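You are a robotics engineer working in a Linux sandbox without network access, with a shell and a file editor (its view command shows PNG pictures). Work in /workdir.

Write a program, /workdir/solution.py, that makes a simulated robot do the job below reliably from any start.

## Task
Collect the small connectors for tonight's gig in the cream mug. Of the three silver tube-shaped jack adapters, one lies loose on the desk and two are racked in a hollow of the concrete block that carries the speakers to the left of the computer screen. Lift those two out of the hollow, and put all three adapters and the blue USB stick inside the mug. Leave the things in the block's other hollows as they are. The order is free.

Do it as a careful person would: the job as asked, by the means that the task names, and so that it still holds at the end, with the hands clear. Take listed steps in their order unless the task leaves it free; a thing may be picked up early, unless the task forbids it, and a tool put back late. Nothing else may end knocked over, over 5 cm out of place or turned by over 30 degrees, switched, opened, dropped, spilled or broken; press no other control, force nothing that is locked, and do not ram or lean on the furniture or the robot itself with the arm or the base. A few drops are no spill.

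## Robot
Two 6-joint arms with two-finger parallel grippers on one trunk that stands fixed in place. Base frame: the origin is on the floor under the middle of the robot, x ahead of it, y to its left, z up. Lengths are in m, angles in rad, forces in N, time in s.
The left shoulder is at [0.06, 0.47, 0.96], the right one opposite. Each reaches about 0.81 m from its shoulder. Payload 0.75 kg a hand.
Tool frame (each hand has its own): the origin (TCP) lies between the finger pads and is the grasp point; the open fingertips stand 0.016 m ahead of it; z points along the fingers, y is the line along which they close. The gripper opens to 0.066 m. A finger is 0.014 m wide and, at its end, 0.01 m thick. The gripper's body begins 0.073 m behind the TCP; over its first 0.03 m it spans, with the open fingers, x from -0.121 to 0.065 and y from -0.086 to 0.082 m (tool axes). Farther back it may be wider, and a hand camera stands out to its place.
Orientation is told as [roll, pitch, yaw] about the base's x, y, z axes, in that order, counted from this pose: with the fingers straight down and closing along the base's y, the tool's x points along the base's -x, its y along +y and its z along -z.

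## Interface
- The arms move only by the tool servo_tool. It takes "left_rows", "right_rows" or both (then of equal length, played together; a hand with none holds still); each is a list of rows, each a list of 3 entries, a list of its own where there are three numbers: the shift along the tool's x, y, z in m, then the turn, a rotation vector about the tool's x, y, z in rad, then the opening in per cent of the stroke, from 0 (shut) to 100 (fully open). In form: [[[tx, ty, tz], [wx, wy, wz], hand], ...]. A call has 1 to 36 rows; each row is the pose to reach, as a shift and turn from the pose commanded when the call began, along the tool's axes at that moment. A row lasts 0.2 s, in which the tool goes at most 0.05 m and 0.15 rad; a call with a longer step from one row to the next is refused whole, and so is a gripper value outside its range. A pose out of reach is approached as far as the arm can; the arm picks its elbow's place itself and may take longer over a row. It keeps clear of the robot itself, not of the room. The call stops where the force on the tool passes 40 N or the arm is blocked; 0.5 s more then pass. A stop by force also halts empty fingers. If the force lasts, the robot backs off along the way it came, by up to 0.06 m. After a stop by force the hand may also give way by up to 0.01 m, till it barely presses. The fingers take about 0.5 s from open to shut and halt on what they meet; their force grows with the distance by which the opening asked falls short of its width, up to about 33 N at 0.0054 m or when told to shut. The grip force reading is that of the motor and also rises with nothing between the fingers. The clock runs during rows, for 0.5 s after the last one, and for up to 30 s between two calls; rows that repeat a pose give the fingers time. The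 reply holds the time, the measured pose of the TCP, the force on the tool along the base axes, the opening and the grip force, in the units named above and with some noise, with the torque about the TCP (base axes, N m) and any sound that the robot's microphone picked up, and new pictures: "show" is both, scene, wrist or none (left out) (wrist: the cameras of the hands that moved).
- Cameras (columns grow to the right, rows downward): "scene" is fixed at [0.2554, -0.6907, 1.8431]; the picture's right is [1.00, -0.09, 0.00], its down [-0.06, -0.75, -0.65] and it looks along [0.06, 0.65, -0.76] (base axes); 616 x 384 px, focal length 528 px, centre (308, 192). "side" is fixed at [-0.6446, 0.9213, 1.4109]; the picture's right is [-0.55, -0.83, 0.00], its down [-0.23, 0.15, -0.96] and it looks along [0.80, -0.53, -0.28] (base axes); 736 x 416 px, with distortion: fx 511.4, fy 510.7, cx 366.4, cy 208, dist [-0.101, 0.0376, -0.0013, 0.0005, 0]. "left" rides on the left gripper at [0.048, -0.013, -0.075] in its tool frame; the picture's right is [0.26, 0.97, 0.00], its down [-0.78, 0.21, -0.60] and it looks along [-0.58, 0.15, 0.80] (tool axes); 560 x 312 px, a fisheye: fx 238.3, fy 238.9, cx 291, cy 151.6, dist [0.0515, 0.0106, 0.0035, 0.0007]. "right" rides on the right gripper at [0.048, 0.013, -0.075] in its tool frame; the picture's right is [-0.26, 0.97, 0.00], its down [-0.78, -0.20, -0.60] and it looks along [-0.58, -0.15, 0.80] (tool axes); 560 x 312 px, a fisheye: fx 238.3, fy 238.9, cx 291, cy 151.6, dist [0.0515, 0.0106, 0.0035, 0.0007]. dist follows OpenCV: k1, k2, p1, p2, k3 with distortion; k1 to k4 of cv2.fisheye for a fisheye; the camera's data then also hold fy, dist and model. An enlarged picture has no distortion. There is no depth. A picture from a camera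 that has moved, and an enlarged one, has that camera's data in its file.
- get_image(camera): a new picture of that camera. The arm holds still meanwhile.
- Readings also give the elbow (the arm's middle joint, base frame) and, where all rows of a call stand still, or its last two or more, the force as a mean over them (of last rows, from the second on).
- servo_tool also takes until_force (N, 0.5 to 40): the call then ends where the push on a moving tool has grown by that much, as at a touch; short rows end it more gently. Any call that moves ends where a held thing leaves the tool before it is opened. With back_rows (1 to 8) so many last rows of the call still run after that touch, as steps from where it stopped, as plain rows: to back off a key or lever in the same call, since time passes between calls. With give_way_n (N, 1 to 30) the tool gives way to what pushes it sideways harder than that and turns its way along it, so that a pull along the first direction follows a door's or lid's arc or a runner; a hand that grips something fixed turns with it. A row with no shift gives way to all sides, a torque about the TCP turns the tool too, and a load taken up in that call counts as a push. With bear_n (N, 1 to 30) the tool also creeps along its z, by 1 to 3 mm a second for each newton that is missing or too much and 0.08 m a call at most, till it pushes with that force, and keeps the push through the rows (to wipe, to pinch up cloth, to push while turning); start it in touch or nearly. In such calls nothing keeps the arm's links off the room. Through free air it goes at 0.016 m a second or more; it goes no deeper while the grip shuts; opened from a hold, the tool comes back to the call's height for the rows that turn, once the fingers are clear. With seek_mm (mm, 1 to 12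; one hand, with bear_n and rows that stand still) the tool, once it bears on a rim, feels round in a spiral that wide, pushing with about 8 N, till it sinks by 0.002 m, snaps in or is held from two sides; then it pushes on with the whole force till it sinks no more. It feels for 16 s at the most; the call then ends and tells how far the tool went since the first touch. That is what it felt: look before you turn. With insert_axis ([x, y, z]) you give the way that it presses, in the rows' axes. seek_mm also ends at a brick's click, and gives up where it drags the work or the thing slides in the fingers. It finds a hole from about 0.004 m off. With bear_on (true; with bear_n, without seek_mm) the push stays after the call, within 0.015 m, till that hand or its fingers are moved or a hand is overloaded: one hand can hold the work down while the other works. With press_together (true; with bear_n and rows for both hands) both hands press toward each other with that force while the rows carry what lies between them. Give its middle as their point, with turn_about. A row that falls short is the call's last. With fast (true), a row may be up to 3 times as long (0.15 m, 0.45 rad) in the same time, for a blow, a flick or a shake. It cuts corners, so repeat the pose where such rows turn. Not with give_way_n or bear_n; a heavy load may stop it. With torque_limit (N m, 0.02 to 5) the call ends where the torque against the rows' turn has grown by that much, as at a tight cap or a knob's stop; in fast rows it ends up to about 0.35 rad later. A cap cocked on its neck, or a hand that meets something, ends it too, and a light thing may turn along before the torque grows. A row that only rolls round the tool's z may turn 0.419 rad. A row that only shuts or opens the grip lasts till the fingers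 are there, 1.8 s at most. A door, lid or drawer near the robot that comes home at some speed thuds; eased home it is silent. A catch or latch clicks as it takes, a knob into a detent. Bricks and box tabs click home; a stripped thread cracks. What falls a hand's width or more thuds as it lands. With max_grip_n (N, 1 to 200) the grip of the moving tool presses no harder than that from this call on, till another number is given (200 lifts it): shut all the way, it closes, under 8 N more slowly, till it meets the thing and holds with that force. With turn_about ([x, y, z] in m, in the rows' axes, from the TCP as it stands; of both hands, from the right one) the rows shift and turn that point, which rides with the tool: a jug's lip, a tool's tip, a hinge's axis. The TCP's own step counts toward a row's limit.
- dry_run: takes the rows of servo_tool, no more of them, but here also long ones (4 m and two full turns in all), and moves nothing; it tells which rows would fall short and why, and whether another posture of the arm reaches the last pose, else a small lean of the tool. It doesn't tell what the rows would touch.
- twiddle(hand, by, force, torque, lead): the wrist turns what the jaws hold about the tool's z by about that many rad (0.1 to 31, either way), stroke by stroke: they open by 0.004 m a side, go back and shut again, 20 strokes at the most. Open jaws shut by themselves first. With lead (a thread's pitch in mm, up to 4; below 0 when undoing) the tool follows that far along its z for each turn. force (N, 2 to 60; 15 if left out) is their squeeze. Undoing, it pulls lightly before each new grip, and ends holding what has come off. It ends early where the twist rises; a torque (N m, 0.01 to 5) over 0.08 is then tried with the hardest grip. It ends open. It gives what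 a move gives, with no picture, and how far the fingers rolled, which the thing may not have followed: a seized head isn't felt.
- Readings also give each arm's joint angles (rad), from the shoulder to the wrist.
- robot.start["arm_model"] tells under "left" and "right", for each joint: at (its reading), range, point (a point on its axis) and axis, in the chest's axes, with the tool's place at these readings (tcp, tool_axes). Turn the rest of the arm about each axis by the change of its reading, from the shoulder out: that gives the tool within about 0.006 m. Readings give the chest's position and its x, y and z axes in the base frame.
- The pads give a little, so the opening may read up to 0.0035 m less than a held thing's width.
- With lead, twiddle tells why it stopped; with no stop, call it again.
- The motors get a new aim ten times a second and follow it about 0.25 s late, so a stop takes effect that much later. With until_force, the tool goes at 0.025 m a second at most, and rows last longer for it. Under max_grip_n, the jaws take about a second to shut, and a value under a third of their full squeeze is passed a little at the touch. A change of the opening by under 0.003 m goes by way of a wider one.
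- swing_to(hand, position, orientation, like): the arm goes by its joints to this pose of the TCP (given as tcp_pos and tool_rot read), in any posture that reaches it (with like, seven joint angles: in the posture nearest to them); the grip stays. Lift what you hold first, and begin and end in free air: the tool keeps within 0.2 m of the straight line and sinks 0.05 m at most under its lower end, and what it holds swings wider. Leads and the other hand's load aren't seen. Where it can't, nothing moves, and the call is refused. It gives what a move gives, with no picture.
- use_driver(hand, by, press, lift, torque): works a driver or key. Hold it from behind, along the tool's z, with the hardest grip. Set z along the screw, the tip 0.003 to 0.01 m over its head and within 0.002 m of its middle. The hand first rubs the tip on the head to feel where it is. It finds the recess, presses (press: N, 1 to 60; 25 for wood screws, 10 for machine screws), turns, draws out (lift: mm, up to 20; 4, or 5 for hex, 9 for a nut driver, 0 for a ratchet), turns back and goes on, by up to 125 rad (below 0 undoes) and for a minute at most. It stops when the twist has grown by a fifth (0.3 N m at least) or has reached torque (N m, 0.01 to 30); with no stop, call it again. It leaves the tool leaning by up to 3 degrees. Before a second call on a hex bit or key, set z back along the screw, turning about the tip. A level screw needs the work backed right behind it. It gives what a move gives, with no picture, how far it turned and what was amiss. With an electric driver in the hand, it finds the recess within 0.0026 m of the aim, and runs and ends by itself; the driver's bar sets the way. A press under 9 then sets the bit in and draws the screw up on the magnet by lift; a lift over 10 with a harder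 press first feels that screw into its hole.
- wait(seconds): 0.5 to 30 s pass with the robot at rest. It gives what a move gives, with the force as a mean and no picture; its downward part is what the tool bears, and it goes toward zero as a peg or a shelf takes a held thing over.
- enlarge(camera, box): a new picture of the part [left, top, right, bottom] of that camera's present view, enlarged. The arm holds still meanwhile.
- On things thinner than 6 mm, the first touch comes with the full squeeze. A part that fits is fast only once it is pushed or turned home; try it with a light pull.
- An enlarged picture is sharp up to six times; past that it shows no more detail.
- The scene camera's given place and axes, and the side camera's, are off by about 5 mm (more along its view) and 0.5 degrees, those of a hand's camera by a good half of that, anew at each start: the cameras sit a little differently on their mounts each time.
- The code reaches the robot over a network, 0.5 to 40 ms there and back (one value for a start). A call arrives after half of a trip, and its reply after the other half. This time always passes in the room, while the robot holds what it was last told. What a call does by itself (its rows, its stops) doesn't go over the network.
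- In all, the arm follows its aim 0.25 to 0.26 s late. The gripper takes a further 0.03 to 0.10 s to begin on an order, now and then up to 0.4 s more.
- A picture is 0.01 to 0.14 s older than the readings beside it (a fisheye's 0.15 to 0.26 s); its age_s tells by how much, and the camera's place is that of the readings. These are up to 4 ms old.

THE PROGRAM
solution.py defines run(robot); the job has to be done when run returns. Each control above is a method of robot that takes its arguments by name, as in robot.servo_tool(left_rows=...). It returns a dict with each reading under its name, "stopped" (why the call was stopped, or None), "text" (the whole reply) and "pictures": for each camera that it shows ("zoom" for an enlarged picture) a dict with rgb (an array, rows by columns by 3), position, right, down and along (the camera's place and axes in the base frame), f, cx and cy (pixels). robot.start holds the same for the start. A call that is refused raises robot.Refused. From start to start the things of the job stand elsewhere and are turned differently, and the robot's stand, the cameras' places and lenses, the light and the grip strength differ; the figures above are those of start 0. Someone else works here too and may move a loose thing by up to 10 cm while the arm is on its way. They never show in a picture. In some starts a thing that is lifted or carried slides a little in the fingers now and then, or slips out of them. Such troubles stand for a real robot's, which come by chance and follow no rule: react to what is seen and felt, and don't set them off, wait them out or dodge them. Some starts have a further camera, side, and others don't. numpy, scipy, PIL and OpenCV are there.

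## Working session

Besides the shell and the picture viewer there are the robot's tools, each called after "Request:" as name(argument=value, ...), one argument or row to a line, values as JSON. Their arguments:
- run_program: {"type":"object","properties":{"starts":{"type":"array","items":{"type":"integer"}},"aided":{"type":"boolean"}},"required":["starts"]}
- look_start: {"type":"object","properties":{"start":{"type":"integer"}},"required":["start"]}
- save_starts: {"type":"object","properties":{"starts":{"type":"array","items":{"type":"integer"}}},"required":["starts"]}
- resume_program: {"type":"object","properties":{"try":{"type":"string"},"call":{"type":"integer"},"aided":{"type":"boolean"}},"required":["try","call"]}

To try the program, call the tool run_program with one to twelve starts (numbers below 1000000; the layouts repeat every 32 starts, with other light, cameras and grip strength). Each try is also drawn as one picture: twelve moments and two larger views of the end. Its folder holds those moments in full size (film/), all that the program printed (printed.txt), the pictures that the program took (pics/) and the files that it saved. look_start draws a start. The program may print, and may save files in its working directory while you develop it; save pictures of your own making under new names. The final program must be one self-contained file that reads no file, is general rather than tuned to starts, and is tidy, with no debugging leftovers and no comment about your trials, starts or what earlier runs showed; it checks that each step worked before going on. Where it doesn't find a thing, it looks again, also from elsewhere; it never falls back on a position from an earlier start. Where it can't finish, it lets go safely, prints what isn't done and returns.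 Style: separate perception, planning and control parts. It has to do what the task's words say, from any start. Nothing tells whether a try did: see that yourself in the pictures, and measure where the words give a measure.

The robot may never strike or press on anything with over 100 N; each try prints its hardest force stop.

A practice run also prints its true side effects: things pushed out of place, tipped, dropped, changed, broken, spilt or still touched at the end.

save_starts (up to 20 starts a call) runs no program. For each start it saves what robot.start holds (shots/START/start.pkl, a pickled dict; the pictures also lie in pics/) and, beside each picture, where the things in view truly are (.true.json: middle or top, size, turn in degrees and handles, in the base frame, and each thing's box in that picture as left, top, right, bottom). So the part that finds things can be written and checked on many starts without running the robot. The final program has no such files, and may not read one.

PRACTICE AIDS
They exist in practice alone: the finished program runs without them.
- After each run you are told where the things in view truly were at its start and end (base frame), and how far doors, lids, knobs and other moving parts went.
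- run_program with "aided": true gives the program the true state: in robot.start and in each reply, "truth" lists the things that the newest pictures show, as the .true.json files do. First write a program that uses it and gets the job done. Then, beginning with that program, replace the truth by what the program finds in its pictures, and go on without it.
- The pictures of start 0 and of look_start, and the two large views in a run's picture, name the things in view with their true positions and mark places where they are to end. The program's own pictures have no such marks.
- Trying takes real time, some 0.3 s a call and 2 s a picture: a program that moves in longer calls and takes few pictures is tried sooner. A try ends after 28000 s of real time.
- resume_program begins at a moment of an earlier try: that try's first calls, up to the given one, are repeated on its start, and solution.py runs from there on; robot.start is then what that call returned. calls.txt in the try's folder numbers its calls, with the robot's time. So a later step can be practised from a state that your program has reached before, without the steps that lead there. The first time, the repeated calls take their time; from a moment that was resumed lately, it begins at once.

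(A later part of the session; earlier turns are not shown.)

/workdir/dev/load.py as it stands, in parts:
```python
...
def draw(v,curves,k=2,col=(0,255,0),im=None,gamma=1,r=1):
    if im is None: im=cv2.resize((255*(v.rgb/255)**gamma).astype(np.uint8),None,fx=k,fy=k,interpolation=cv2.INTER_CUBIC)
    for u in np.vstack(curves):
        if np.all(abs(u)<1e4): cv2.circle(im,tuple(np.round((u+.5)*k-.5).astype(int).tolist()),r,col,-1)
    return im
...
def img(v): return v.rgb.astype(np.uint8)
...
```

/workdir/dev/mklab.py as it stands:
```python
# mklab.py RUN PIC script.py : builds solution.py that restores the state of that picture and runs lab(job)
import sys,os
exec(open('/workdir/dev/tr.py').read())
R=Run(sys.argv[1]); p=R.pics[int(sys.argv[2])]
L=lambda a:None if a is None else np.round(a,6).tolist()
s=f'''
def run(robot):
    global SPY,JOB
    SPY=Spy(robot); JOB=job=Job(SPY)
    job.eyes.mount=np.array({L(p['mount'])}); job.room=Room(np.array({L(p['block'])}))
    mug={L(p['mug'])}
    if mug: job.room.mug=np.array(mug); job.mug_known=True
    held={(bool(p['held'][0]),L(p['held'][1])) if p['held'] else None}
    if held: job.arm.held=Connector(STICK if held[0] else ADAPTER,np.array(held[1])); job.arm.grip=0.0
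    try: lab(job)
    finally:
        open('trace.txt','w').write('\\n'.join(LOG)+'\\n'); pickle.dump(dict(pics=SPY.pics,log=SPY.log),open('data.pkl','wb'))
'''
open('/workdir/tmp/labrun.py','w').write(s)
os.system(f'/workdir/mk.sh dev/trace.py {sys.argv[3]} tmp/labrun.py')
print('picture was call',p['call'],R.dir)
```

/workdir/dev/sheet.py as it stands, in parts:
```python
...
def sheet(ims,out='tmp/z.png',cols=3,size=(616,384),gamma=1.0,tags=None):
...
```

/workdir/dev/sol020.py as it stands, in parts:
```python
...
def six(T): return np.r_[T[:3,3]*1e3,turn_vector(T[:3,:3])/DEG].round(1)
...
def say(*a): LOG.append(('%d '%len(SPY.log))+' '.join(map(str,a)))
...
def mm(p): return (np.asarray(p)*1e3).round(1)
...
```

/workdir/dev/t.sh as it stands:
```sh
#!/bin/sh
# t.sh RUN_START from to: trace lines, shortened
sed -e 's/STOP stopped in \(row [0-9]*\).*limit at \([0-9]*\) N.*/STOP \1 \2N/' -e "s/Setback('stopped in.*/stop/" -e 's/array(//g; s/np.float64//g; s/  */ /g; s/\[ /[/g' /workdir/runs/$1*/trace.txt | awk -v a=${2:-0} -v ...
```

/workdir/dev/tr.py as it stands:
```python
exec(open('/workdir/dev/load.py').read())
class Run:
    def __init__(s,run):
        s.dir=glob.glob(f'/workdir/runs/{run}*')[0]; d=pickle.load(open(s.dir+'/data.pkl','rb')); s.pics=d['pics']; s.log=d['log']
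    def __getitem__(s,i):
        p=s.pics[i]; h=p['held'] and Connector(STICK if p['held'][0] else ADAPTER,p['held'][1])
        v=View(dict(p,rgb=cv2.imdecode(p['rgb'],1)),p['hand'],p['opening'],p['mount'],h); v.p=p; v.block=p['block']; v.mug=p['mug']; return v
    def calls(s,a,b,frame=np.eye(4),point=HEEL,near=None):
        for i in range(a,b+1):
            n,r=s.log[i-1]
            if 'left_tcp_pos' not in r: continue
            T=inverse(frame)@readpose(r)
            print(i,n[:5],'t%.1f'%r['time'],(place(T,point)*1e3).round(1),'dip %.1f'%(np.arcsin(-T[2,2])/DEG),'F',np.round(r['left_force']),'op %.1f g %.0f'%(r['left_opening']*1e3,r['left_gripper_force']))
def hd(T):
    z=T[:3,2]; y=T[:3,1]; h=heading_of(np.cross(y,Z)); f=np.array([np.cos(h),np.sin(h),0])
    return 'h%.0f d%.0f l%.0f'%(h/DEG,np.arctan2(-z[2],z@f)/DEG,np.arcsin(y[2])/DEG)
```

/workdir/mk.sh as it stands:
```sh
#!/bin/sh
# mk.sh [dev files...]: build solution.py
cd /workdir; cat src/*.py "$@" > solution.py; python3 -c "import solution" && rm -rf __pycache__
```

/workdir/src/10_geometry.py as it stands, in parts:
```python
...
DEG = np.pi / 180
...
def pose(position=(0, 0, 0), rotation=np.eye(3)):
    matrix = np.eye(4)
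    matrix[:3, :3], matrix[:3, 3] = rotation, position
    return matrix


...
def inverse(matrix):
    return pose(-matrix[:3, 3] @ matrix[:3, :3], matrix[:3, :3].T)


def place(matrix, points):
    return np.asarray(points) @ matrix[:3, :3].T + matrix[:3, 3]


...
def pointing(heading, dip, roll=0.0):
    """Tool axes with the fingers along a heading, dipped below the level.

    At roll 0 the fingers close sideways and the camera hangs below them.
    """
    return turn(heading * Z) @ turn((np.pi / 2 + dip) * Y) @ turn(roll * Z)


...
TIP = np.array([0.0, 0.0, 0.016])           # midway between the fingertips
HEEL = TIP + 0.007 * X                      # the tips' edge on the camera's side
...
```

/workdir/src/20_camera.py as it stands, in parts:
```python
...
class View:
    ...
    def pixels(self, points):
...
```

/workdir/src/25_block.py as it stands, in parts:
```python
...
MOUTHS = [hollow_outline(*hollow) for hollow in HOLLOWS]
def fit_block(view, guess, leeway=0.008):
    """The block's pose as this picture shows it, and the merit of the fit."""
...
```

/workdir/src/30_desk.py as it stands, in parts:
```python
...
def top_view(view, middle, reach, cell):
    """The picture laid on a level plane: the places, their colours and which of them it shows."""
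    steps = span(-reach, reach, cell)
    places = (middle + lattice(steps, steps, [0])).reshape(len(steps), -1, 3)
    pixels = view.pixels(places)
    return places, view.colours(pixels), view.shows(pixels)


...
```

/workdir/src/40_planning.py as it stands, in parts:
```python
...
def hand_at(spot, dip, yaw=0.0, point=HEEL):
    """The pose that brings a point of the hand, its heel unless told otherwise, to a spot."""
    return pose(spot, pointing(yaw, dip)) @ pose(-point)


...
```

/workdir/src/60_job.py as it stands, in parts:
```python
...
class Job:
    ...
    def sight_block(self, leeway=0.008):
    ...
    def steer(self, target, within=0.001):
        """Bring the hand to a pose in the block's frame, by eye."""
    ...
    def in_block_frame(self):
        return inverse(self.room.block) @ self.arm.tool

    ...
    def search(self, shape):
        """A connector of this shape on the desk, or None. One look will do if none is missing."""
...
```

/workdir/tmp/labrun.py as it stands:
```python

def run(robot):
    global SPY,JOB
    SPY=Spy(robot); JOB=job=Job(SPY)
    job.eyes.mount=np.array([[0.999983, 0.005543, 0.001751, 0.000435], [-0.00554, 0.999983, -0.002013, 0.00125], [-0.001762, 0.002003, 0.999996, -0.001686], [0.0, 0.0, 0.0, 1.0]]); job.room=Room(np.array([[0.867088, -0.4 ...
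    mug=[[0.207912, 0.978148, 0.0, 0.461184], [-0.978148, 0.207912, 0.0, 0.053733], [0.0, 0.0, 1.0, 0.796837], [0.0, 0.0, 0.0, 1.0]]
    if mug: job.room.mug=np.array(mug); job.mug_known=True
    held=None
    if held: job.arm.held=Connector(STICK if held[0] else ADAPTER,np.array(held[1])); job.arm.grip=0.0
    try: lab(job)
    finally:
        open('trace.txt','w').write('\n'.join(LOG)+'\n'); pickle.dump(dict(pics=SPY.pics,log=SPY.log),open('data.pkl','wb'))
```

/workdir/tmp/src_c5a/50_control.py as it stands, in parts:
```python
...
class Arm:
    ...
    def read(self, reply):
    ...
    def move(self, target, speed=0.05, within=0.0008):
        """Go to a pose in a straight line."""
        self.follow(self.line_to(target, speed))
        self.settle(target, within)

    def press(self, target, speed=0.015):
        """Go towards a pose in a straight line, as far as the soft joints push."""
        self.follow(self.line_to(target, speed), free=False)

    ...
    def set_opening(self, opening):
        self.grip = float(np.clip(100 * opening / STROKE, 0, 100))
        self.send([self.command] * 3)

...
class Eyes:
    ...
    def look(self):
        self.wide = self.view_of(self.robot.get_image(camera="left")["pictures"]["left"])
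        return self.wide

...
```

View /workdir/tmp/z.png

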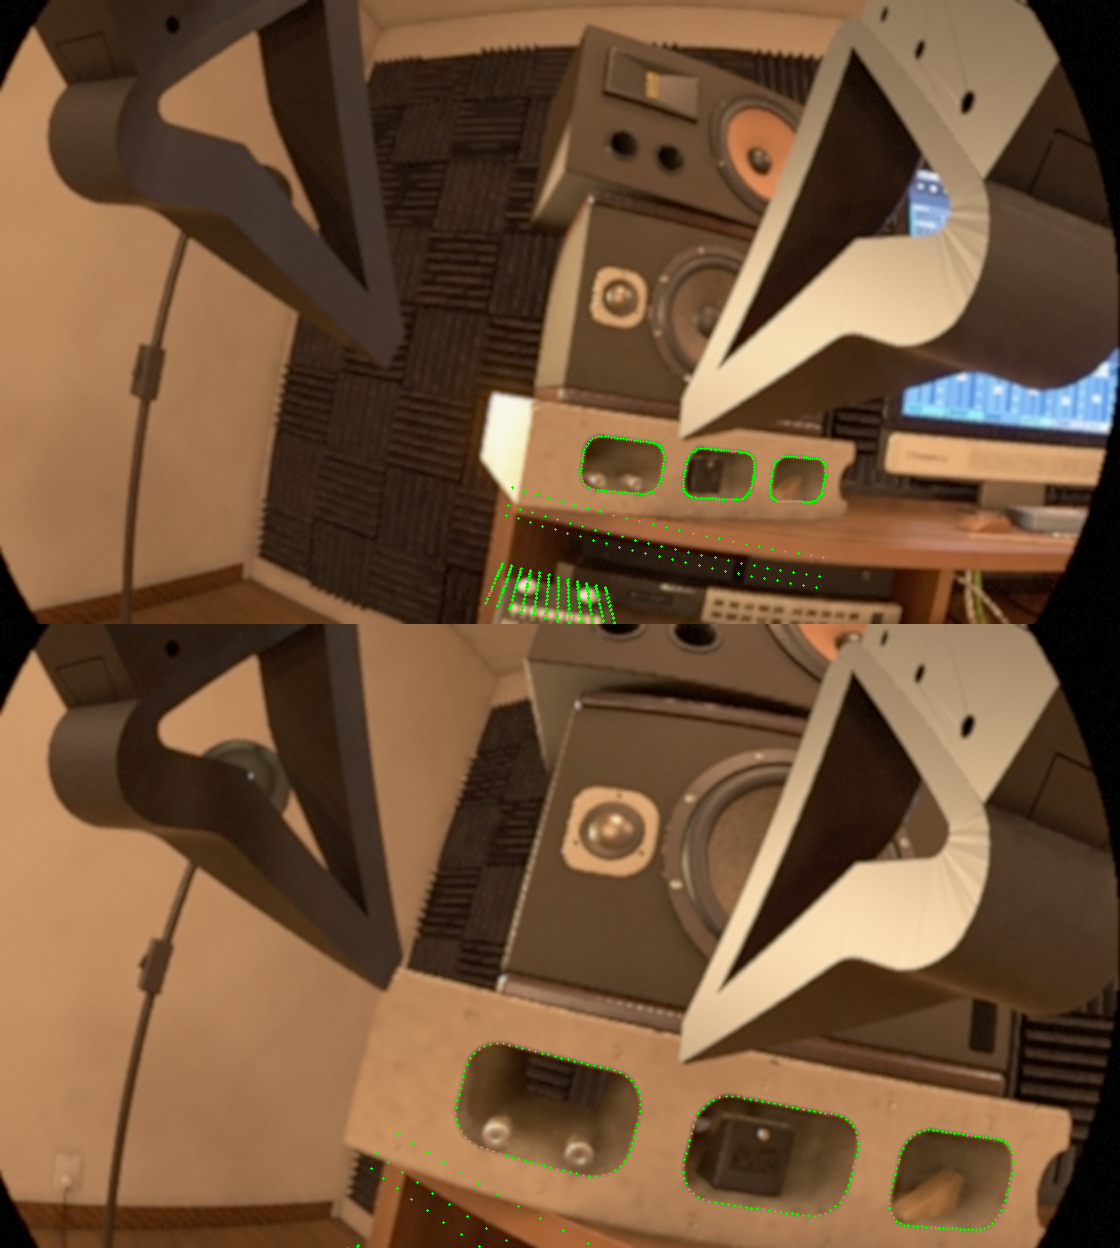

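```bash
cd /workdir && cat > tmp/lab.py <<'E'
def lab(job):
    a=job.arm
    def tr(): return ' '.join('%s y%d t%d'%(mm(t['centre']).round().astype(int),t['yaw'],t['tilt']) for t in SPY.now if t['name']=='jack adapter' and t['centre'][2]>.9)
    def rep(tag,pt,look=True):
        if look: job.eyes.look()
        T=job.in_block_frame(); say('PR',tag,mm(place(T,pt)),'z',T[:3,2].round(2),'F',np.round(SPY.rd['left_force']),tr())
    B=lambda T:job.room.block@T
    a.set_opening(0)
    job.steer(hand_at((-.015,.0196,.018),5*DEG)); job.steer(hand_at((.012,.0196,.017),5*DEG)); rep('over',HEEL)
    a.press(B(hand_at((.012,.0196,.009),5*DEG))); rep('pressed',HEEL)
    a.press(B(hand_at((.028,.0196,.009),5*DEG))); rep('pushed',HEEL)
    a.move(B(hand_at((.026,.0196,.017),5*DEG))); rep('up',HEEL)
    a.move(B(hand_at((-.06,0,.02),10*DEG)))
    op=.058; a.set_opening(op); PAD=TIP+op/2*Y
    H=lambda p,yaw=0,dip=0:pose(np.array(p)/1e3,pointing(yaw*DEG,dip*DEG,np.pi/2))@pose(-PAD)
    a.move(B(H((-60,10,18))),.1,.002); rep('rolled',PAD); job.sight_block(.02)
    for x in (-30,-5):
        a.move(B(H((x,12,17),5)),within=.001); job.sight_block(); rep('at',PAD,False)
    a.move(B(H((28,17,17),5)),within=.001); rep('over',PAD)
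    a.press(B(H((28,17,8),5))); rep('pressed',PAD)
    for x in (48,68,80):
        a.press(B(H((x,17,8),5))); rep('pushed',PAD)
    a.move(B(H((80,17,17),5)),within=.001); rep('up',PAD)
    a.press(B(H((80,17,8),5))); rep('pressed',PAD)
    a.press(B(H((30,17,8),5))); rep('pulled',PAD)
    a.move(B(H((30,17,17),5)),within=.001); rep('up',PAD)
    a.move(B(H((-40,12,17),5)),within=.001); rep('out',PAD)
E
python3 dev/mklab.py 025_start33 12 tmp/lab.py; sed -n 26,33p runs/025_start33/calls.txt
```

```text
picture was call 31 /workdir/runs/025_start33
26 59.2 s servo_tool
27 59.3 s get_image
28 59.4 s enlarge
29 61.2 s servo_tool
30 61.2 s get_image
31 61.4 s enlarge
32 65.9 s servo_tool
33 68.2 s servo_tool
```

Request:
resume_program(
  try="025_start33",
  call=29,
  aided=true,
)

```text
start 33: the program crashed; ended at 131 s after 54 calls; force stops 1, the hardest at 40 N; side effects: none; picture: runs/026_start33/film.png
truly, at the start (base frame, m): jack adapter middle [0.692, 0.283, 1.0], turned -58.0 degrees; mug middle [0.464, 0.033, 0.847], turned -85.0 degrees; jack adapter middle [0.714, 0.25, 1.0], turned -60.0 degrees; jack adapter middle [0.524, 0.13, 0.806], turned -90.0 degrees; usb stick middle [0.596, 0.07, 0.804], turned -90.0 degrees; piano c 2 key middle [0.442, -0.048, 0.73], turned to -0.0 degrees (shut 0.0, open 3.0); piano d 2 key middle [0.443, -0.072, 0.731], turned to -0.0 degrees (shut 0.0, open 3.0); piano e 2 key middle [0.442, -0.097, 0.73], turned to -0.0 degrees (shut 0.0, open 3.0); piano f 2 key middle [0.441, -0.119, 0.73], turned to -0.0 degrees (shut 0.0, open 3.0); piano g 2 key middle [0.442, -0.143, 0.73], turned to -0.0 degrees (shut 0.0, open 3.0); piano a 2 key middle [0.442, -0.167, 0.73], turned to -0.0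 degrees (shut 0.0, open 3.0); piano b 2 key middle [0.441, -0.191, 0.73], turned to -0.0 degrees (shut 0.0, open 3.0); ctrl key middle [0.49, -0.289, 0.807], slid to -0.0 (shut 0.0, open 0.002); piano c 3 key middle [0.442, -0.213, 0.73], turned to -0.0 degrees (shut 0.0, open 3.0); interface link button middle [0.625, -0.129, 0.836], slid to -0.0 (shut 0.0, open 0.002); fn key middle [0.489, -0.313, 0.807], slid to -0.0 (shut 0.0, open 0.002)
truly, at the end (base frame, m): jack adapter middle [0.694, 0.285, 1.0], turned -58.0 degrees; mug middle [0.464, 0.033, 0.847], turned -85.0 degrees; jack adapter middle [0.714, 0.25, 1.0], turned -60.0 degrees; jack adapter middle [0.524, 0.13, 0.806], turned -90.0 degrees; usb stick middle [0.596, 0.07, 0.804], turned -90.0 degrees; pocket tuner middle [0.761, 0.176, 1.013], turned -59.0 degrees; recorder play button middle [0.618, 0.26, 0.875], slid to -0.0 (shut 0.0, open 0.002); recorder check button middle [0.614, 0.278, 0.875], slid to -0.0 (shut 0.0, open 0.002); recorder record button middle [0.622, 0.242, 0.875], slid to -0.0 (shut 0.0, open 0.002); recorder new button middle [0.61, 0.296, 0.875], slid to -0.0 (shut 0.0, open 0.002); recorder power button middle [0.606, 0.314, 0.875], slid to -0.0 (shut 0.0, open 0.002); portable recorder middle [0.638, 0.283, 0.848], turned -78.0 degrees; concrete block middle [0.843, 0.219, 1.018], turned -62.0 degrees; wooden wedge middle [0.801, 0.069, 1.006], turned -130.0 degrees; active speaker middle [0.888, 0.22, 1.184], turned -68.0 degrees; headphone splitter middle [1.0, 0.195, 0.864], turned -90.0 degrees
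truly, parts that move: piano c 2 key turns from 0 (shut) to 3 (open) degrees: -0 at the start, -0 to -0 on the way, -0 at the end; piano d 2 key turns from 0 (shut) to 3 (open) degrees: -0 at the start, -0 to -0 on the way, -0 at the end; piano e 2 key turns from 0 (shut) to 3 (open) degrees: -0 at the start, -0 to -0 on the way, -0 at the end; piano f 2 key turns from 0 (shut) to 3 (open) degrees: -0 at the start, -0 to -0 on the way, -0 at the end; piano g 2 key turns from 0 (shut) to 3 (open) degrees: -0 at the start, -0 to -0 on the way, -0 at the end; piano a 2 key turns from 0 (shut) to 3 (open) degrees: -0 at the start, -0 to -0 on the way, -0 at the end; piano b 2 key turns from 0 (shut) to 3 (open) degrees: -0 at the start, -0 to -0 on the way, -0 at the end; ctrl key slides from 0 (shut) to 2 (open) mm: -0 at the start, -0 to -0 on the way, -0 at the end
Traceback (most recent call last):
  File "solution.py", line 1739, in run
    try: lab(job)
         ~~~^^^^^
  File "solution.py", line 1724, in lab
    a.press(B(H((x,17,8),5))); rep('pushed',PAD)
    ~~~~~~~^^^^^^^^^^^^^^^^^^
  File "solution.py", line 1186, in press
    self.follow(self.line_to(target, speed), free=False)
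    ~~~~~~~~~~~^^^^^^^^^^^^^^^^^^^^^^^^^^^^^^^^^^^^^^^^^
  File "solution.py", line 1149, in follow
    self.send(in_rows(commands))
    ~~~~~~~~~^^^^^^^^^^^^^^^^^^^
  File "solution.py", line 1129, in send
    raise Setback(reply["stopped"] or "a pose is out of reach")
<run_path>.Setback: stopped in row 4 (left hand): the force on the tool passed its limit at 40 N (the readings are from after the stop); the commanded pose is now the measured one
```

```bash
cd /workdir && dev/t.sh 026 0 999 210; python3 - <<'E'
exec(open('/workdir/dev/tr.py').read())
R=Run('026'); n=len(R.pics); sheet([img(R[i]) for i in range(n-5,n)],tags=list(range(n-5,n)),cols=2,size=(560,312),gamma=.8)
E
```

```text
9 steer p1 heel [-15.4 19.6 18.1] miss [-0.4 0. 0.1] F [2. -2. -1.]
24 steer p4 heel [12.1 20.3 20.7] miss [0.1 0.7 3.7] F [-7. 6. -2.]
25 PR over [12.1 20.3 20.7] z [1. 0. -0.09] F [-7. 6. -2.] [692 283 1000] y-58 t90 [714 250 1000] y-60 t90
27 PR pressed [12.7 18.7 12.4] z [1. -0. -0.08] F [-4. 2. 5.] [692 283 1000] y-58 t90 [714 250 1000] y-60 t90
29 PR pushed [28.5 18.8 10.8] z [1. -0. -0.09] F [-17. 10. 1.] [692 283 1000] y-58 t92 [714 250 1000] y-60 t90
33 PR up [25.8 20.2 15.5] z [1. -0. -0.09] F [-4. 2. -2.] [692 283 1000] y-58 t90 [714 250 1000] y-60 t90
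37 PR rolled [-59.2 10.3 17.8] z [1. 0. 0.] F [-6. 7. -1.] [692 283 1000] y-58 t90 [714 250 1000] y-60 t90
41 PR at [-29.6 12.5 17.5] z [1. 0.09 -0.01] F [-1. 2. -2.] [692 283 1000] y-58 t90 [714 250 1000] y-60 t90
45 PR at [-4.6 11.4 17.7] z [1. 0.09 -0.01] F [2. -1. -1.] [692 283 1000] y-58 t90 [714 250 1000] y-60 t90
48 PR over [28. 17.1 16.1] z [1. 0.09 -0. ] F [-4. 3. -1.] [692 283 1000] y-58 t90 [714 250 1000] y-60 t90
50 PR pressed [28.6 16.3 10.3] z [1. 0.09 0. ] F [-17. 11. 5.] [692 283 1000] y-58 t90 [714 250 1000] y-60 t90
52 PR pushed [47.4 16.3 10. ] z [1. 0.09 0.01] F [-20. 12. 4.] [694 285 1000] y-58 t90 [714 250 1000] y-60 t90
53 STOP row 4 40N
```

View /workdir/tmp/z.png

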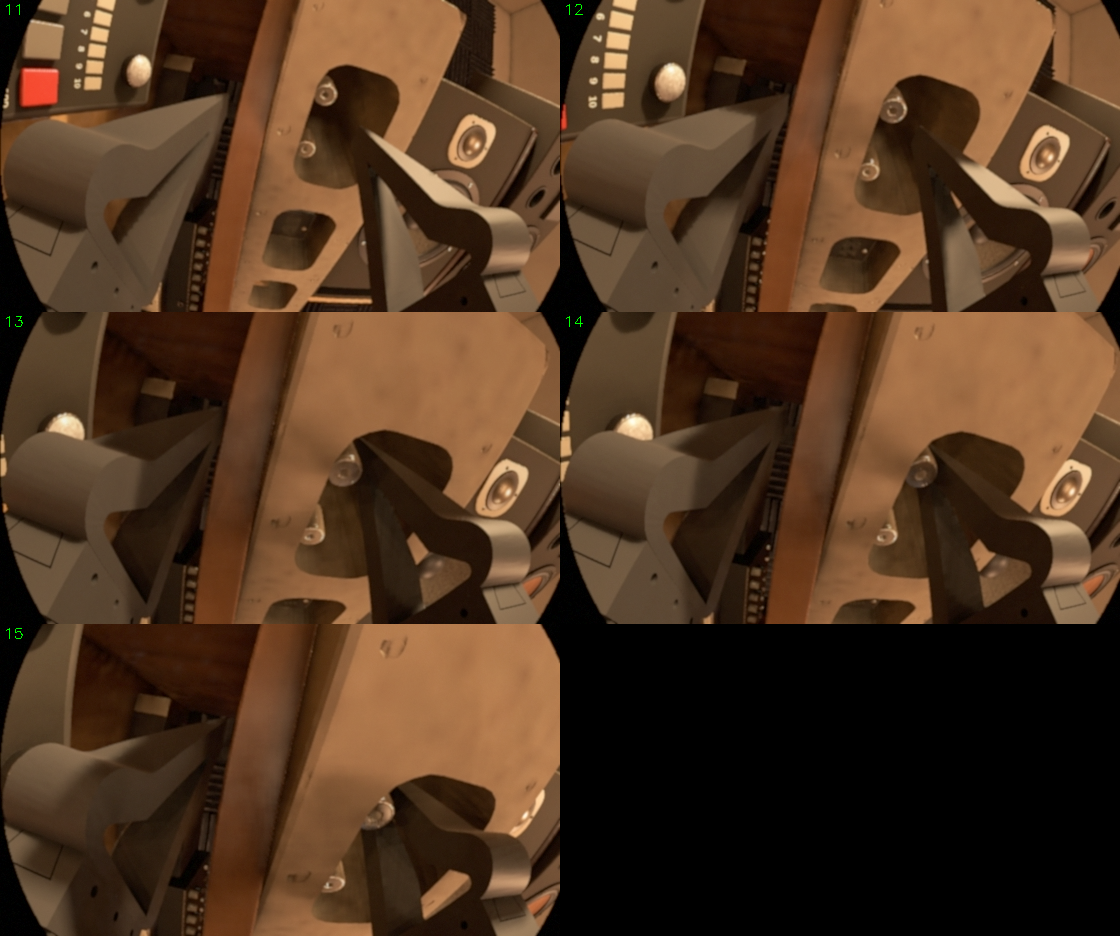

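```bash
cd /workdir; ./mk.sh dev/trace.py
```

```text
(no output)
```

Request:
resume_program(
  try="011_start33",
  call=87,
  aided=true,
)

```text
start 33: the program ran to its end; ended at 1585 s after 761 calls; force stops 1, the hardest at 40 N; side effects: none; picture: runs/027_start33/film.png
truly, at the start (base frame, m): jack adapter middle [0.692, 0.283, 1.0], turned -58.0 degrees; mug middle [0.464, 0.033, 0.847], turned -85.0 degrees; jack adapter middle [0.714, 0.25, 1.0], turned -60.0 degrees; jack adapter middle [0.524, 0.13, 0.806], turned -90.0 degrees; usb stick middle [0.596, 0.07, 0.804], turned -90.0 degrees; piano c 2 key middle [0.442, -0.048, 0.73], turned to -0.0 degrees (shut 0.0, open 3.0); piano d 2 key middle [0.443, -0.072, 0.731], turned to -0.0 degrees (shut 0.0, open 3.0); piano e 2 key middle [0.442, -0.097, 0.73], turned to -0.0 degrees (shut 0.0, open 3.0); piano f 2 key middle [0.441, -0.119, 0.73], turned to -0.0 degrees (shut 0.0, open 3.0); piano g 2 key middle [0.442, -0.143, 0.73], turned to -0.0 degrees (shut 0.0, open 3.0); piano a 2 key middle [0.442, -0.167, 0.73], turned to -0.0 degrees (shut 0.0, open 3.0); piano b 2 key middle [0.441, -0.191, 0.73], turned to -0.0 degrees (shut 0.0, open 3.0); ctrl key middle [0.49, -0.289, 0.807], slid to -0.0 (shut 0.0, open 0.002); piano c 3 key middle [0.442, -0.213, 0.73], turned to -0.0 degrees (shut 0.0, open 3.0); interface link button middle [0.625, -0.129, 0.836], slid to -0.0 (shut 0.0, open 0.002); fn key middle [0.489, -0.313, 0.807], slid to -0.0 (shut 0.0, open 0.002)
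truly, at the end (base frame, m): jack adapter middle [0.752, 0.312, 1.0], turned -61.0 degrees; mug middle [0.465, 0.033, 0.847], turned -85.0 degrees; jack adapter middle [0.546, -0.106, 0.806], turned -119.0 degrees; jack adapter middle [0.457, 0.051, 0.812], turned 17.0 degrees; usb stick middle [0.47, 0.056, 0.816], turned 89.0 degrees; recorder power button middle [0.606, 0.314, 0.875], slid to -0.0 (shut 0.0, open 0.002); recorder new button middle [0.61, 0.296, 0.875], slid to -0.0 (shut 0.0, open 0.002); recorder check button middle [0.614, 0.278, 0.875], slid to -0.0 (shut 0.0, open 0.002); recorder play button middle [0.618, 0.26, 0.875], slid to -0.0 (shut 0.0, open 0.002); recorder record button middle [0.622, 0.242, 0.875], slid to -0.0 (shut 0.0, open 0.002); portable recorder middle [0.638, 0.283, 0.848], turned -78.0 degrees; pocket tuner middle [0.761, 0.176, 1.013], turned -59.0 degrees; left key middle [0.483, -0.561, 0.807], slid to -0.0 (shut 0.0, open 0.002); ctrl key middle [0.483, -0.529, 0.807], slid to -0.0 (shut 0.0, open 0.002); right key middle [0.482, -0.599, 0.807], slid to -0.0 (shut 0.0, open 0.002); menu key middle [0.484, -0.499, 0.807], slid to -0.0 (shut 0.0, open 0.002)
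truly, parts that move: piano c 2 key turns from 0 (shut) to 3 (open) degrees: -0 at the start, -0 to -0 on the way, -0 at the end; piano d 2 key turns from 0 (shut) to 3 (open) degrees: -0 at the start, -0 to -0 on the way, -0 at the end; piano e 2 key turns from 0 (shut) to 3 (open) degrees: -0 at the start, -0 to -0 on the way, -0 at the end; piano f 2 key turns from 0 (shut) to 3 (open) degrees: -0 at the start, -0 to -0 on the way, -0 at the end; piano g 2 key turns from 0 (shut) to 3 (open) degrees: -0 at the start, -0 to -0 on the way, -0 at the end; piano a 2 key turns from 0 (shut) to 3 (open) degrees: -0 at the start, -0 to -0 on the way, -0 at the end; piano b 2 key turns from 0 (shut) to 3 (open) degrees: -0 at the start, -0 to -0 on the way, -0 at the end; ctrl key slides from 0 (shut) to 2 (open) mm: -0 at the start, -0 to -0 on the way, -0 at the end
Setback: the block's hollows were not recognised
Setback: the block's hollows were not recognised
Setback: the block's hollows were not recognised
Setback: the block's hollows were not recognised
Setback: the block's hollows were not recognised
Setback: the fingers did not get round the jack adapter
Setback: the fingers did not get round the jack adapter
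Setback: the fingers did not get round the jack adapter
A jack adapter is in the mug.
A USB stick is in the mug.
Setback: the block's hollows were not recognised
Setback: stopped in row 5 (left hand): the force on the tool passed its limit at 40 N (the readings are from after the stop); the commanded pose is now the measured one
Setback: an adapter lies too deep for the fingers
Setback: an adapter lies too deep for the fingers
Setback: an adapter lies too deep for the fingers
Setback: the hand has no room at the jack adapter
Setback: the hand has no room at the jack adapter
Setback: the hand has no room at the jack adapter
Setback: the hand has no room at the jack adapter
Setback: the hand has no room at the jack adapter
Setback: an adapter lies too deep for the fingers
Setback: an adapter lies too deep for the fingers
Setback: an adapter lies too deep for the fingers
Setback: an adapter lies too deep for the fingers
Setback: an adapter lies too deep for the fingers
Setback: the hand has no room at the jack adapter
Setback: the hand has no room at the jack adapter
Setback: the hand has no room at the jack adapter
Setback: the hand has no room at the jack adapter
Setback: the hand has no room at the jack adapter
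Not seen to go into the mug: 2 x jack adapter
calls 761 pics 262 cpu 423
```

```bash
cd /workdir; dev/t.sh 027 0 260 200 | grep -v "find_mug\|plan_barrel_grasp p[0-9]* None" | sed 's/ m\[.*t0//; s/ u\[.*t90//' | head -90
```

```text
3 calibrate
10 find_mount p2 ([0.1, -2.7, -0.8, 0.1, 0.2, -0. ]), (0.8)) 1.3s
10 locate_block
13 find_block p3 ([693.9, 260.2, 1010.3, -3.8, -2.7, 29.6]), (0.98)) 5.0s
13 locate_mug
19 with_handle p5 -78 0.0s
19 fetch_racked
19 look_into_hollow
31 find_barrel_faces p12 0.74[67.2 18. 5.6] 0.68[7.4 -19.6 6.5] 0.32[65.9 13.3 7.2] j[752 312 1000] y-61 t90 j[714 250 1000] y-60 t90 j[524 130 806] y-90 t90 u[596 70 804] y-90 t
31 plan_barrel_grasp p12 h0 d6 l0 heel [19.4 -18.6 3.8] op 20 gap 2.8 0.3s
31 take_barrel
39 steer p14 heel [-12.1 -18.5 8.7] miss [-0.1 0.1 -1.1] F [12. -8. 0.]
46 steer p16 heel [19.2 -19.1 9.5] miss [-0.2 -0.5 -0.3] F [0. -0. -3.]
48 grip p16 op 11.7 held [2.9 -0. 3.2 -0.1 -95.5 -0.2] j[752 312 1000] y-61 t90 j[715 249 1000] y-62 t90 j[524 130 806] y-90 t90
48 lay_at_edge
55 steer p17 heel [6.3 -0.5 3.4] miss [-0. -0.5 -0.7] F [2. -1. -0.]
57 look_into_hollow
70 find_barrel_faces p23 0.65[-7.2 -1. 6.8] 0.59[67.5 18.1 5.7] 0.26[112.6 -17.8 5.9] j[752 312 1000] y-61 t90 j[694 259 1000] y-62 t90 j[524 130 806] y-90 t90 u[596 70 804] y-90
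70 take_barrel
75 EXC in steer Setback("the block's hollows were not recognised")
78 fetch_racked
78 look_into_hollow
90 find_barrel_faces p31 0.65[-6.3 -1.1 6.7] 0.59[68.3 19.1 5.9] 0.28[66. 13.2 7. ] j[752 312 1000] y-61 t90 j[694 259 1000] y-62 t90 j[524 130 806] y-90 t90 u[596 70 804] y-90 t
90 take_barrel
95 EXC in steer Setback("the block's hollows were not recognised")
98 fetch_racked
98 look_into_hollow
110 find_barrel_faces p39 0.57[66.8 17.4 6.6] 0.54[-7.1 -1.4 7.1] 0.28[123.1 -17.5 6.3] j[752 312 1000] y-61 t90 j[694 259 1000] y-62 t90 j[524 130 806] y-90 t90 u[596 70 804] y-
110 take_barrel
115 EXC in steer Setback("the block's hollows were not recognised")
118 fetch_racked
118 look_into_hollow
130 find_barrel_faces p47 0.69[-5.7 -1.1 6.6] 0.59[68.2 18. 5.5] 0.29[124.2 -16. 5.8] j[752 312 1000] y-61 t90 j[694 259 1000] y-62 t90 j[524 130 806] y-90 t90 u[596 70 804] y-90
130 take_barrel
135 EXC in steer Setback("the block's hollows were not recognised")
138 fetch_racked
138 look_into_hollow
150 find_barrel_faces p55 0.68[-5.8 -1. 6.8] 0.55[67.3 18.1 5.6] 0.33[134.7 -18.6 5.7] j[752 312 1000] y-61 t90 j[694 259 1000] y-62 t90 j[524 130 806] y-90 t90 u[596 70 804] y-9
150 take_barrel
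153 EXC in steer Setback("the block's hollows were not recognised")
156 fetch_loose jack adapter
156 search jack adapter
159 find_connectors p57 0.73[522.4 140.3 810.7] h0 0.33[417.4 -47.2 810.7] h-90 2.7s
160 find_connectors p58 0.64[519.4 139.3 810.7] h10 1.3s
160 plan_desk_grasp p58 h180 d85 l12 tip [10. 0. 0.1] op 30 gap 13 2.0s
164 find_connectors p59 0.59[522.2 138.6 810.7] h6 0.8s
169 find_connectors p60 0.58[524.6 136.9 810.7] h10 0.7s
171 find_connectors p61 0.55[526.4 134.4 810.7] h14 0.8s
183 touch_down p61 797.7 F [0. 3. 14.]
184 find_connectors p62 0.41[522. 129. 803.3] h14 0.7s
189 touch_down p62 797.7 F [-21. 16. 9.]
190 find_connectors p63 0.52[521.3 131.8 803.3] h2 0.8s
197 touch_down p63 797.5 F [-12. 10. 12.]
198 find_connectors p64 0.36[521.2 128.9 803.2] h14 0.8s
199 EXC in fetch_loose Setback('the fingers did not get round the jack adapter')
200 fetch_loose jack adapter
200 search jack adapter
203 find_connectors p65 0.71[522.4 140.3 810.7] h0 0.30[414.4 -44.2 810.7] h-80 3.1s
204 find_connectors p66 0.64[518.4 139.3 810.7] h10 1.5s
204 plan_desk_grasp p66 h180 d85 l12 tip [10. 0. 0.1] op 30 gap 13 2.8s
206 find_connectors p67 0.55[526.8 139.3 810.7] h10 1.0s
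209 find_connectors p68 0.61[526.4 136.2 810.7] h10 0.7s
211 find_connectors p69 0.55[526.1 133.7 810.7] h14 0.8s
222 touch_down p69 797.6 F [7. -2. 14.]
223 find_connectors p70 0.46[519.6 140.3 803.3] h34 0.6s
228 touch_down p70 797.8 F [-19. 13. 9.]
229 find_connectors p71 0.51[523.2 130.6 803.4] h14 0.8s
236 touch_down p71 797.8 F [-20. 16. 7.]
237 find_connectors p72 0.46[523.2 132.8 803.5] h2 0.8s
238 EXC in fetch_loose Setback('the fingers did not get round the jack adapter')
239 fetch_loose jack adapter
239 search jack adapter
242 find_connectors p73 0.74[522.4 140.3 810.7] h0 0.29[415.9 -48.7 810.7] h-80 3.0s
243 find_connectors p74 0.64[519.4 139.3 810.7] h10 1.5s
243 plan_desk_grasp p74 h180 d85 l12 tip [10. 0. 0.1] op 30 gap 13 2.4s
246 find_connectors p75 0.57[531.3 138.6 810.7] h14 1.1s
250 find_connectors p76 0.61[526.1 134.8 810.7] h10 0.8s
253 find_connectors p77 0.51[525.7 133.7 810.7] h14 0.8s
```

```bash
cd /workdir && dev/t.sh 027 260 520 200 | grep -v "find_mug\|plan_barrel_grasp p[0-9]* None\|find_conn" | sed 's/ m\[.*t0//; s/ u\[.*t90//' | head -70; cat > tmp/a.py <<'E'
exec(open('/workdir/dev/tr.py').read())
R=Run('027'); ims=[]
for i in (24,25):
    v=R[i]; ims.append(draw(v,[v.pixels(place(v.block,m[::2])) for m in MOUTHS],k=2,gamma=.7))
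for i in (59,61,62,63):
    v=R[i]; c=v.pixels(np.array([.524,.135,.806])).astype(int); im=(255*(v.rgb/255)**.8).astype(np.uint8); w=70 if i<60 else 110
    ims.append(im[max(c[1]-w*2//3,0):c[1]+w*2//3,max(c[0]-w,0):c[0]+w])
sheet(ims,cols=2,size=(600,340))
E
python3 tmp/a.py
```

```text
263 touch_down p77 797.9 F [-18. 11. 4.]
270 touch_down p78 797.8 F [-17. 14. 9.]
283 touch_down p79 797.7 F [-22. 16. 11.]
285 EXC in fetch_loose Setback('the fingers did not get round the jack adapter')
286 fetch_loose jack adapter
286 search jack adapter
290 plan_desk_grasp p82 h180 d85 l12 tip [10. 0. 0.1] op 30 gap 13 2.9s
311 touch_down p85 797.5 F [12. -5. 14.]
322 touch_down p86 797.8 F [-13. 10. 10.]
325 grip p87 op 10.5 held [-12.4 0.1 16.6 -167.4 0.7 6.3] j[752 312 1000] y-61 t90 j[694 259 1000] y-62 t90 j[526 134 806] y-61 t92
325 deliver
326 plan_release p87 h-75 d70 l0 mid [0.1 -0.2 70.7] 0.8s
330 sight_rim p89 mug [463. 54. 796.4] held mid [-0.9 0.6 117.6] j[752 312 1000] y-61 t90 j[694 259 1000] y-62 t90 j[462 58 916] y-1 t111
335 fetch_loose jack adapter
335 search jack adapter
358 fetch_loose USB stick
358 search USB stick
362 plan_desk_grasp p100 h165 d115 l8 tip [27.9 0.7 2.6] op 40 gap 9 5.3s
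365 plan_desk_grasp p101 h165 d110 l12 tip [27.8 1.2 4.1] op 40 gap 1 9.1s
385 touch_down p104 796.2 F [-14. 11. 7.]
392 touch_down p105 796.6 F [-24. 19. 5.]
395 grip p106 op 16.6 held [-28.7 -0.9 9.8 -165.5 -3.1 -29.3] j[752 312 1000] y-61 t90 m[465 32 848] y-86 t1 j[694 259 1000] y-62 t90 j[457 52 813] y3 t89
395 deliver
396 plan_release p106 h164 d110 l0 mid [0.6 0.7 71.7] 0.7s
401 sight_rim p108 mug [466.2 53.1 799.5] held mid [-1.1 0.6 111. ] j[752 312 1000] y-61 t90 j[694 259 1000] y-62 t90 j[457 52 813] y5 t90 u[464 51 913] y-110 t88
409 fetch_loose USB stick
409 search USB stick
412 fetch_racked
412 look_into_hollow
424 find_barrel_faces p116 0.68[-6.4 -1.1 6.9] 0.58[69.2 18.1 5.9] 0.31[136.3 -18. 6.5] j[752 312 1000] y-61 t90 j[694 259 1000] y-62 t90 j[457 51 812] y17 t96 u[470 56 816] y89 
424 take_barrel
429 EXC in steer Setback("the block's hollows were not recognised")
432 fetch_racked
432 look_into_hollow
444 find_barrel_faces p124 0.67[-7.2 -1.2 6.7] 0.58[68.8 18. 5.4] 0.28[136.4 -17.4 6.9] j[752 312 1000] y-61 t90 j[694 259 1000] y-62 t90 j[457 51 812] y17 t96 u[470 56 816] y89 
444 take_barrel
452 steer p126 heel [-19. 0.5 10.2] miss [0.1 1.7 -0.6] F [-6. 4. -2.]
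455 steer p127 heel [0.9 -2.2 11.6] miss [-0.4 -1. 0.8] F [4. -5. -3.]
457 grip p127 op 12.0 held [0.5 0. 9.5 0. -71. 0. ] j[752 312 1000] y-61 t90 j[694 260 1000] y-62 t90 j[457 51 812] y17 t96 u[470 56 816] y89 t76
457 pull_forward
457 plan_hook_stroke p127 [('h7 d-3 l0', [91.8, 18. , 18. ])), ('h5 d-0 l0', [91.8, 18. , 11.5])), ('h5 d-0 l0', [42. , 18. , 10.5]))] 0.4s
468 steer p129 heel [-18.7 13.3 31.5] miss [0.3 0.1 1. ] F [2. -2. -1.]
476 steer p131 heel [24.8 12.6 29.8] miss [0. -0.6 -0.6] F [12. -9. -1.]
477 STOP row 5 40N
478 EXC in steer stop
480 SOUND ['heard: thud, thud']
480 fetch_racked
480 look_into_hollow
490 find_barrel_faces p137 0.73[67.2 18.1 5.5] 0.32[62.9 12.3 7.1] 0.28[126.4 -16.8 7. ] j[752 312 1000] y-61 t90 j[546 -106 806] y-119 t90 j[457 51 812] y17 t96 u[470 56 816] y8
490 take_barrel
490 EXC in take_barrel Setback('an adapter lies too deep for the fingers')
491 fetch_racked
491 look_into_hollow
503 find_barrel_faces p144 0.72[67.4 18.4 5.2] 0.33[65.7 13.5 6.6] 0.25[118. 32.8 6.9] j[752 312 1000] y-61 t90 j[546 -106 806] y-119 t90 j[457 51 812] y17 t96 u[470 56 816] y89 
503 take_barrel
503 EXC in take_barrel Setback('an adapter lies too deep for the fingers')
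504 fetch_racked
504 look_into_hollow
516 find_barrel_faces p151 0.72[65.6 18.1 5.9] 0.32[64.7 13.1 7.2] 0.26[68.3 23.1 7. ] j[752 312 1000] y-61 t90 j[546 -106 806] y-119 t90 j[457 51 812] y17 t96 u[470 56 816] y89 
516 take_barrel
516 EXC in take_barrel Setback('an adapter lies too deep for the fingers')
517 fetch_loose jack adapter
517 search jack adapter
```

View /workdir/tmp/z.png

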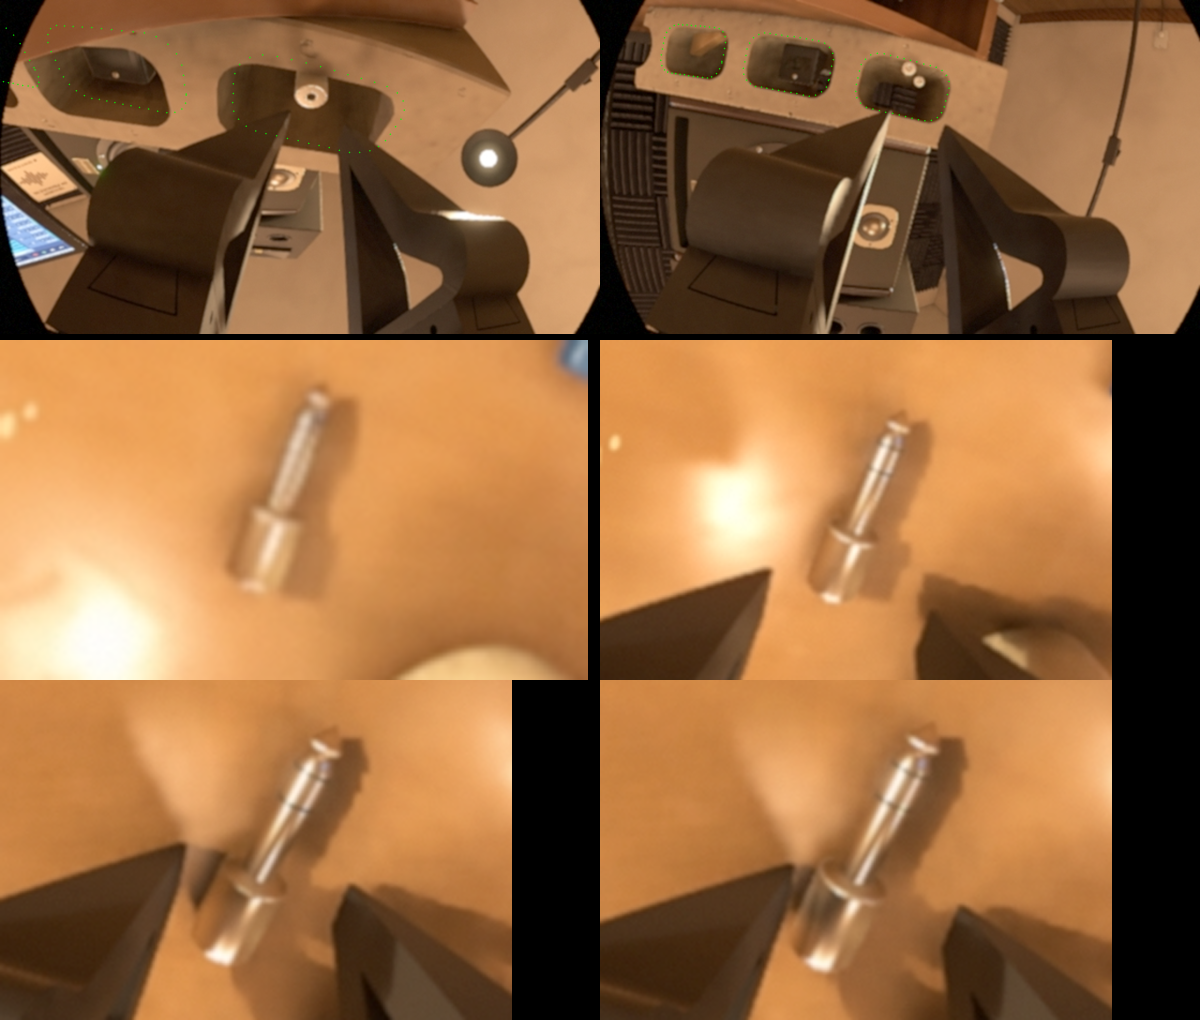

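```bash
cd /workdir && cat > tmp/a.py <<'E'
exec(open('/workdir/dev/tr.py').read())
R=Run('027'); B=R.pics[132]['block']; R.calls(468,483,R.pics[131]['block'])
for i in (476,477,478,479,480): print(np.round(R.log[i-1][1].get('left_joint angles',[]),2), R.log[i-1][1].get('stopped'))
for i in (24,32,40,48,56,117):
    v=R[i]; print(i,[ (six(inverse(v.block)@b),round(m,2)) for b,m in (fit_block(v,v.block,l) for l in (.008,.015,.03))])
E
python3 tmp/a.py; sed -n '562,568p' runs/027_start33/calls.txt
```

```text
469 servo t958.9 [24.2 13.3 31.5] dip -2.5 F [-2.  2. -2.] op 12.0 g 27
470 servo t960.4 [24.6 12.6 29.7] dip -2.5 F [-3.  2. -3.] op 12.0 g 27
471 servo t961.9 [24.  13.2 32.9] dip -2.7 F [-7.  4. -3.] op 12.0 g 27
473 servo t963.6 [25.1 12.4 30.2] dip -3.0 F [ 3. -1. -2.] op 12.0 g 27
474 servo t965.2 [24.9 12.7 31.1] dip -3.1 F [-5.  3. -2.] op 12.0 g 27
475 servo t966.7 [24.6 13.  30. ] dip -3.1 F [12. -9. -1.] op 12.0 g 27
477 servo t968.3 [32.7  6.2 22. ] dip -3.3 F [ 15. -11.  -1.] op 12.0 g 27
478 swing t969.1 [32.7  6.6 21.3] dip -3.3 F [-4.  2. -2.] op 12.0 g 27
479 servo t970.6 [27.1  6.9 25.1] dip -3.4 F [-12.   8.  -1.] op 12.0 g 27
480 servo t973.6 [-50.6   7.   25.2] dip -3.3 F [-4.  4. -3.] op 0.1 g 21
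481 servo t975.1 [-50.7   6.9  26.1] dip -3.4 F [-3.  4. -0.] op 65.8 g 0
482 servo t977.7 [-60.3  38.4  30.6] dip 19.4 F [-0.  1. -2.] op 65.8 g 0
[] None
[ 0.61  0.96  0.    0.86 -1.75  1.24  1.95] stopped in row 5 (left hand): the force on the tool passed its limit at 40 N (the readings are from after the stop); the commanded pose is now the measured one
[ 0.61  0.96  0.    0.86 -1.75  1.24  1.95] None
[ 0.61  0.94  0.    0.89 -1.75  1.25  1.96] None
[ 0.74  0.81  0.    1.15 -1.74  1.4   2.07] None
24 [(array([ 1.1, -3.4,  4. , -0. ,  0.2, -0.7]), np.float64(0.18)), (array([-5.1, -5.6,  0.8, -0.4,  0.3, -4.2]), np.float64(0.9)), (array([ 0.3, -7.1,  4.8, -0.4, -2.4, -4.3]), np.float64(0.57))]
32 [(array([-1.6, -4.3,  2.1, -0.6, -0.7, -0.6]), np.float64(0.18)), (array([-5.2, -5.3,  0.1, -0.3,  0.2, -4.1]), np.float64(0.87)), (array([ 4.3, -9.8,  7.8, -3.3, -4.4, -1.9]), np.float64(0.41))]
40 [(array([-3.8, -6.5,  0.2,  0.1, -0.2, -0. ]), np.float64(0.21)), (array([-5.1, -5.5,  0.8, -0.4,  0.5, -4.1]), np.float64(0.89)), (array([ 0.4, -9.1,  5. , -1. , -2.6, -3.6]), np.float64(0.57))]
48 [(array([-4.1, -6.1, -0.5,  0.4, -0.1,  0.3]), np.float64(0.21)), (array([-5.2, -5. ,  0.6, -0.4,  0.3, -4.1]), np.float64(0.89)), (array([  0.4, -10.2,   4.9,  -2.2,  -2.9,  -2.7]), np.float64(0.48))]
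56 [(array([ 0.9, -7.5,  8.1, -0. ,  0.4, -0.3]), np.float64(0.19)), (array([-5.1, -4.6,  0.8, -0.3,  0.7, -4.1]), np.float64(0.88)), (array([ 4.3, -7.5,  7.9, -0.8, -4.3, -3.9]), np.float64(0.54))]
117 [(array([ 1.8, -2.9,  4.5,  0.1,  0.2,  0.1]), np.float64(0.2)), (array([-5.3, -5.4,  1. , -0.6,  0.3, -4.1]), np.float64(0.88)), (array([ 0.3, -8.8,  5.3, -1. , -2.9, -3.8]), np.float64(0.57))]
562 966.7 s servo_tool
563 966.7 s get_image
564 968.3 s servo_tool
565 969.1 s swing_to
566 970.6 s servo_tool
567 973.6 s servo_tool
568 975.1 s servo_tool
```

```bash
cd /workdir && cat > tmp/b.py <<'E'
exec(open('/workdir/dev/tr.py').read())
import re
CASES=[]
for run in ('020','021_start65','021_start66','021_start68','027'):
    R=Run(run); shape=None; desk=None; L=open(R.dir+'/trace.txt').read().split('\n'); seq=[]
    for l in L:
        if 'fetch_loose' in l and 'EXC' not in l: shape='adapter' in l; seq=[]; 
        m=re.search(r'find_connectors p(\d+) ([\d.]+)\[([^\]]*)\] h(-?\d+)',l)
        if m and shape and R.pics[int(m[1])]['tag']=='fetch_loose':
            if not seq: CASES.append(seq)
            seq.append((R[int(m[1])],np.array(m[3].split(),float)/1e3,float(m[4])*DEG))
print([len(s) for s in CASES])
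pickle.dump([[(dict(v.p),m,h) for v,m,h in s] for s in CASES],open('/workdir/tmp/adapter_cases.pkl','wb'))
ims=[]
for s in CASES[:8]:
    for v,m,h in (s[0],s[2],s[min(3,len(s)-1)]):
        _,c,seen=top_view(v,m,.04,.0004); ims.append((c*(.5+.5*seen[...,None])).astype(np.uint8))
sheet(ims,cols=6,size=(200,200))
E
python3 tmp/b.py
```

```text
[4, 4, 4, 5, 6, 6, 6, 5]
```

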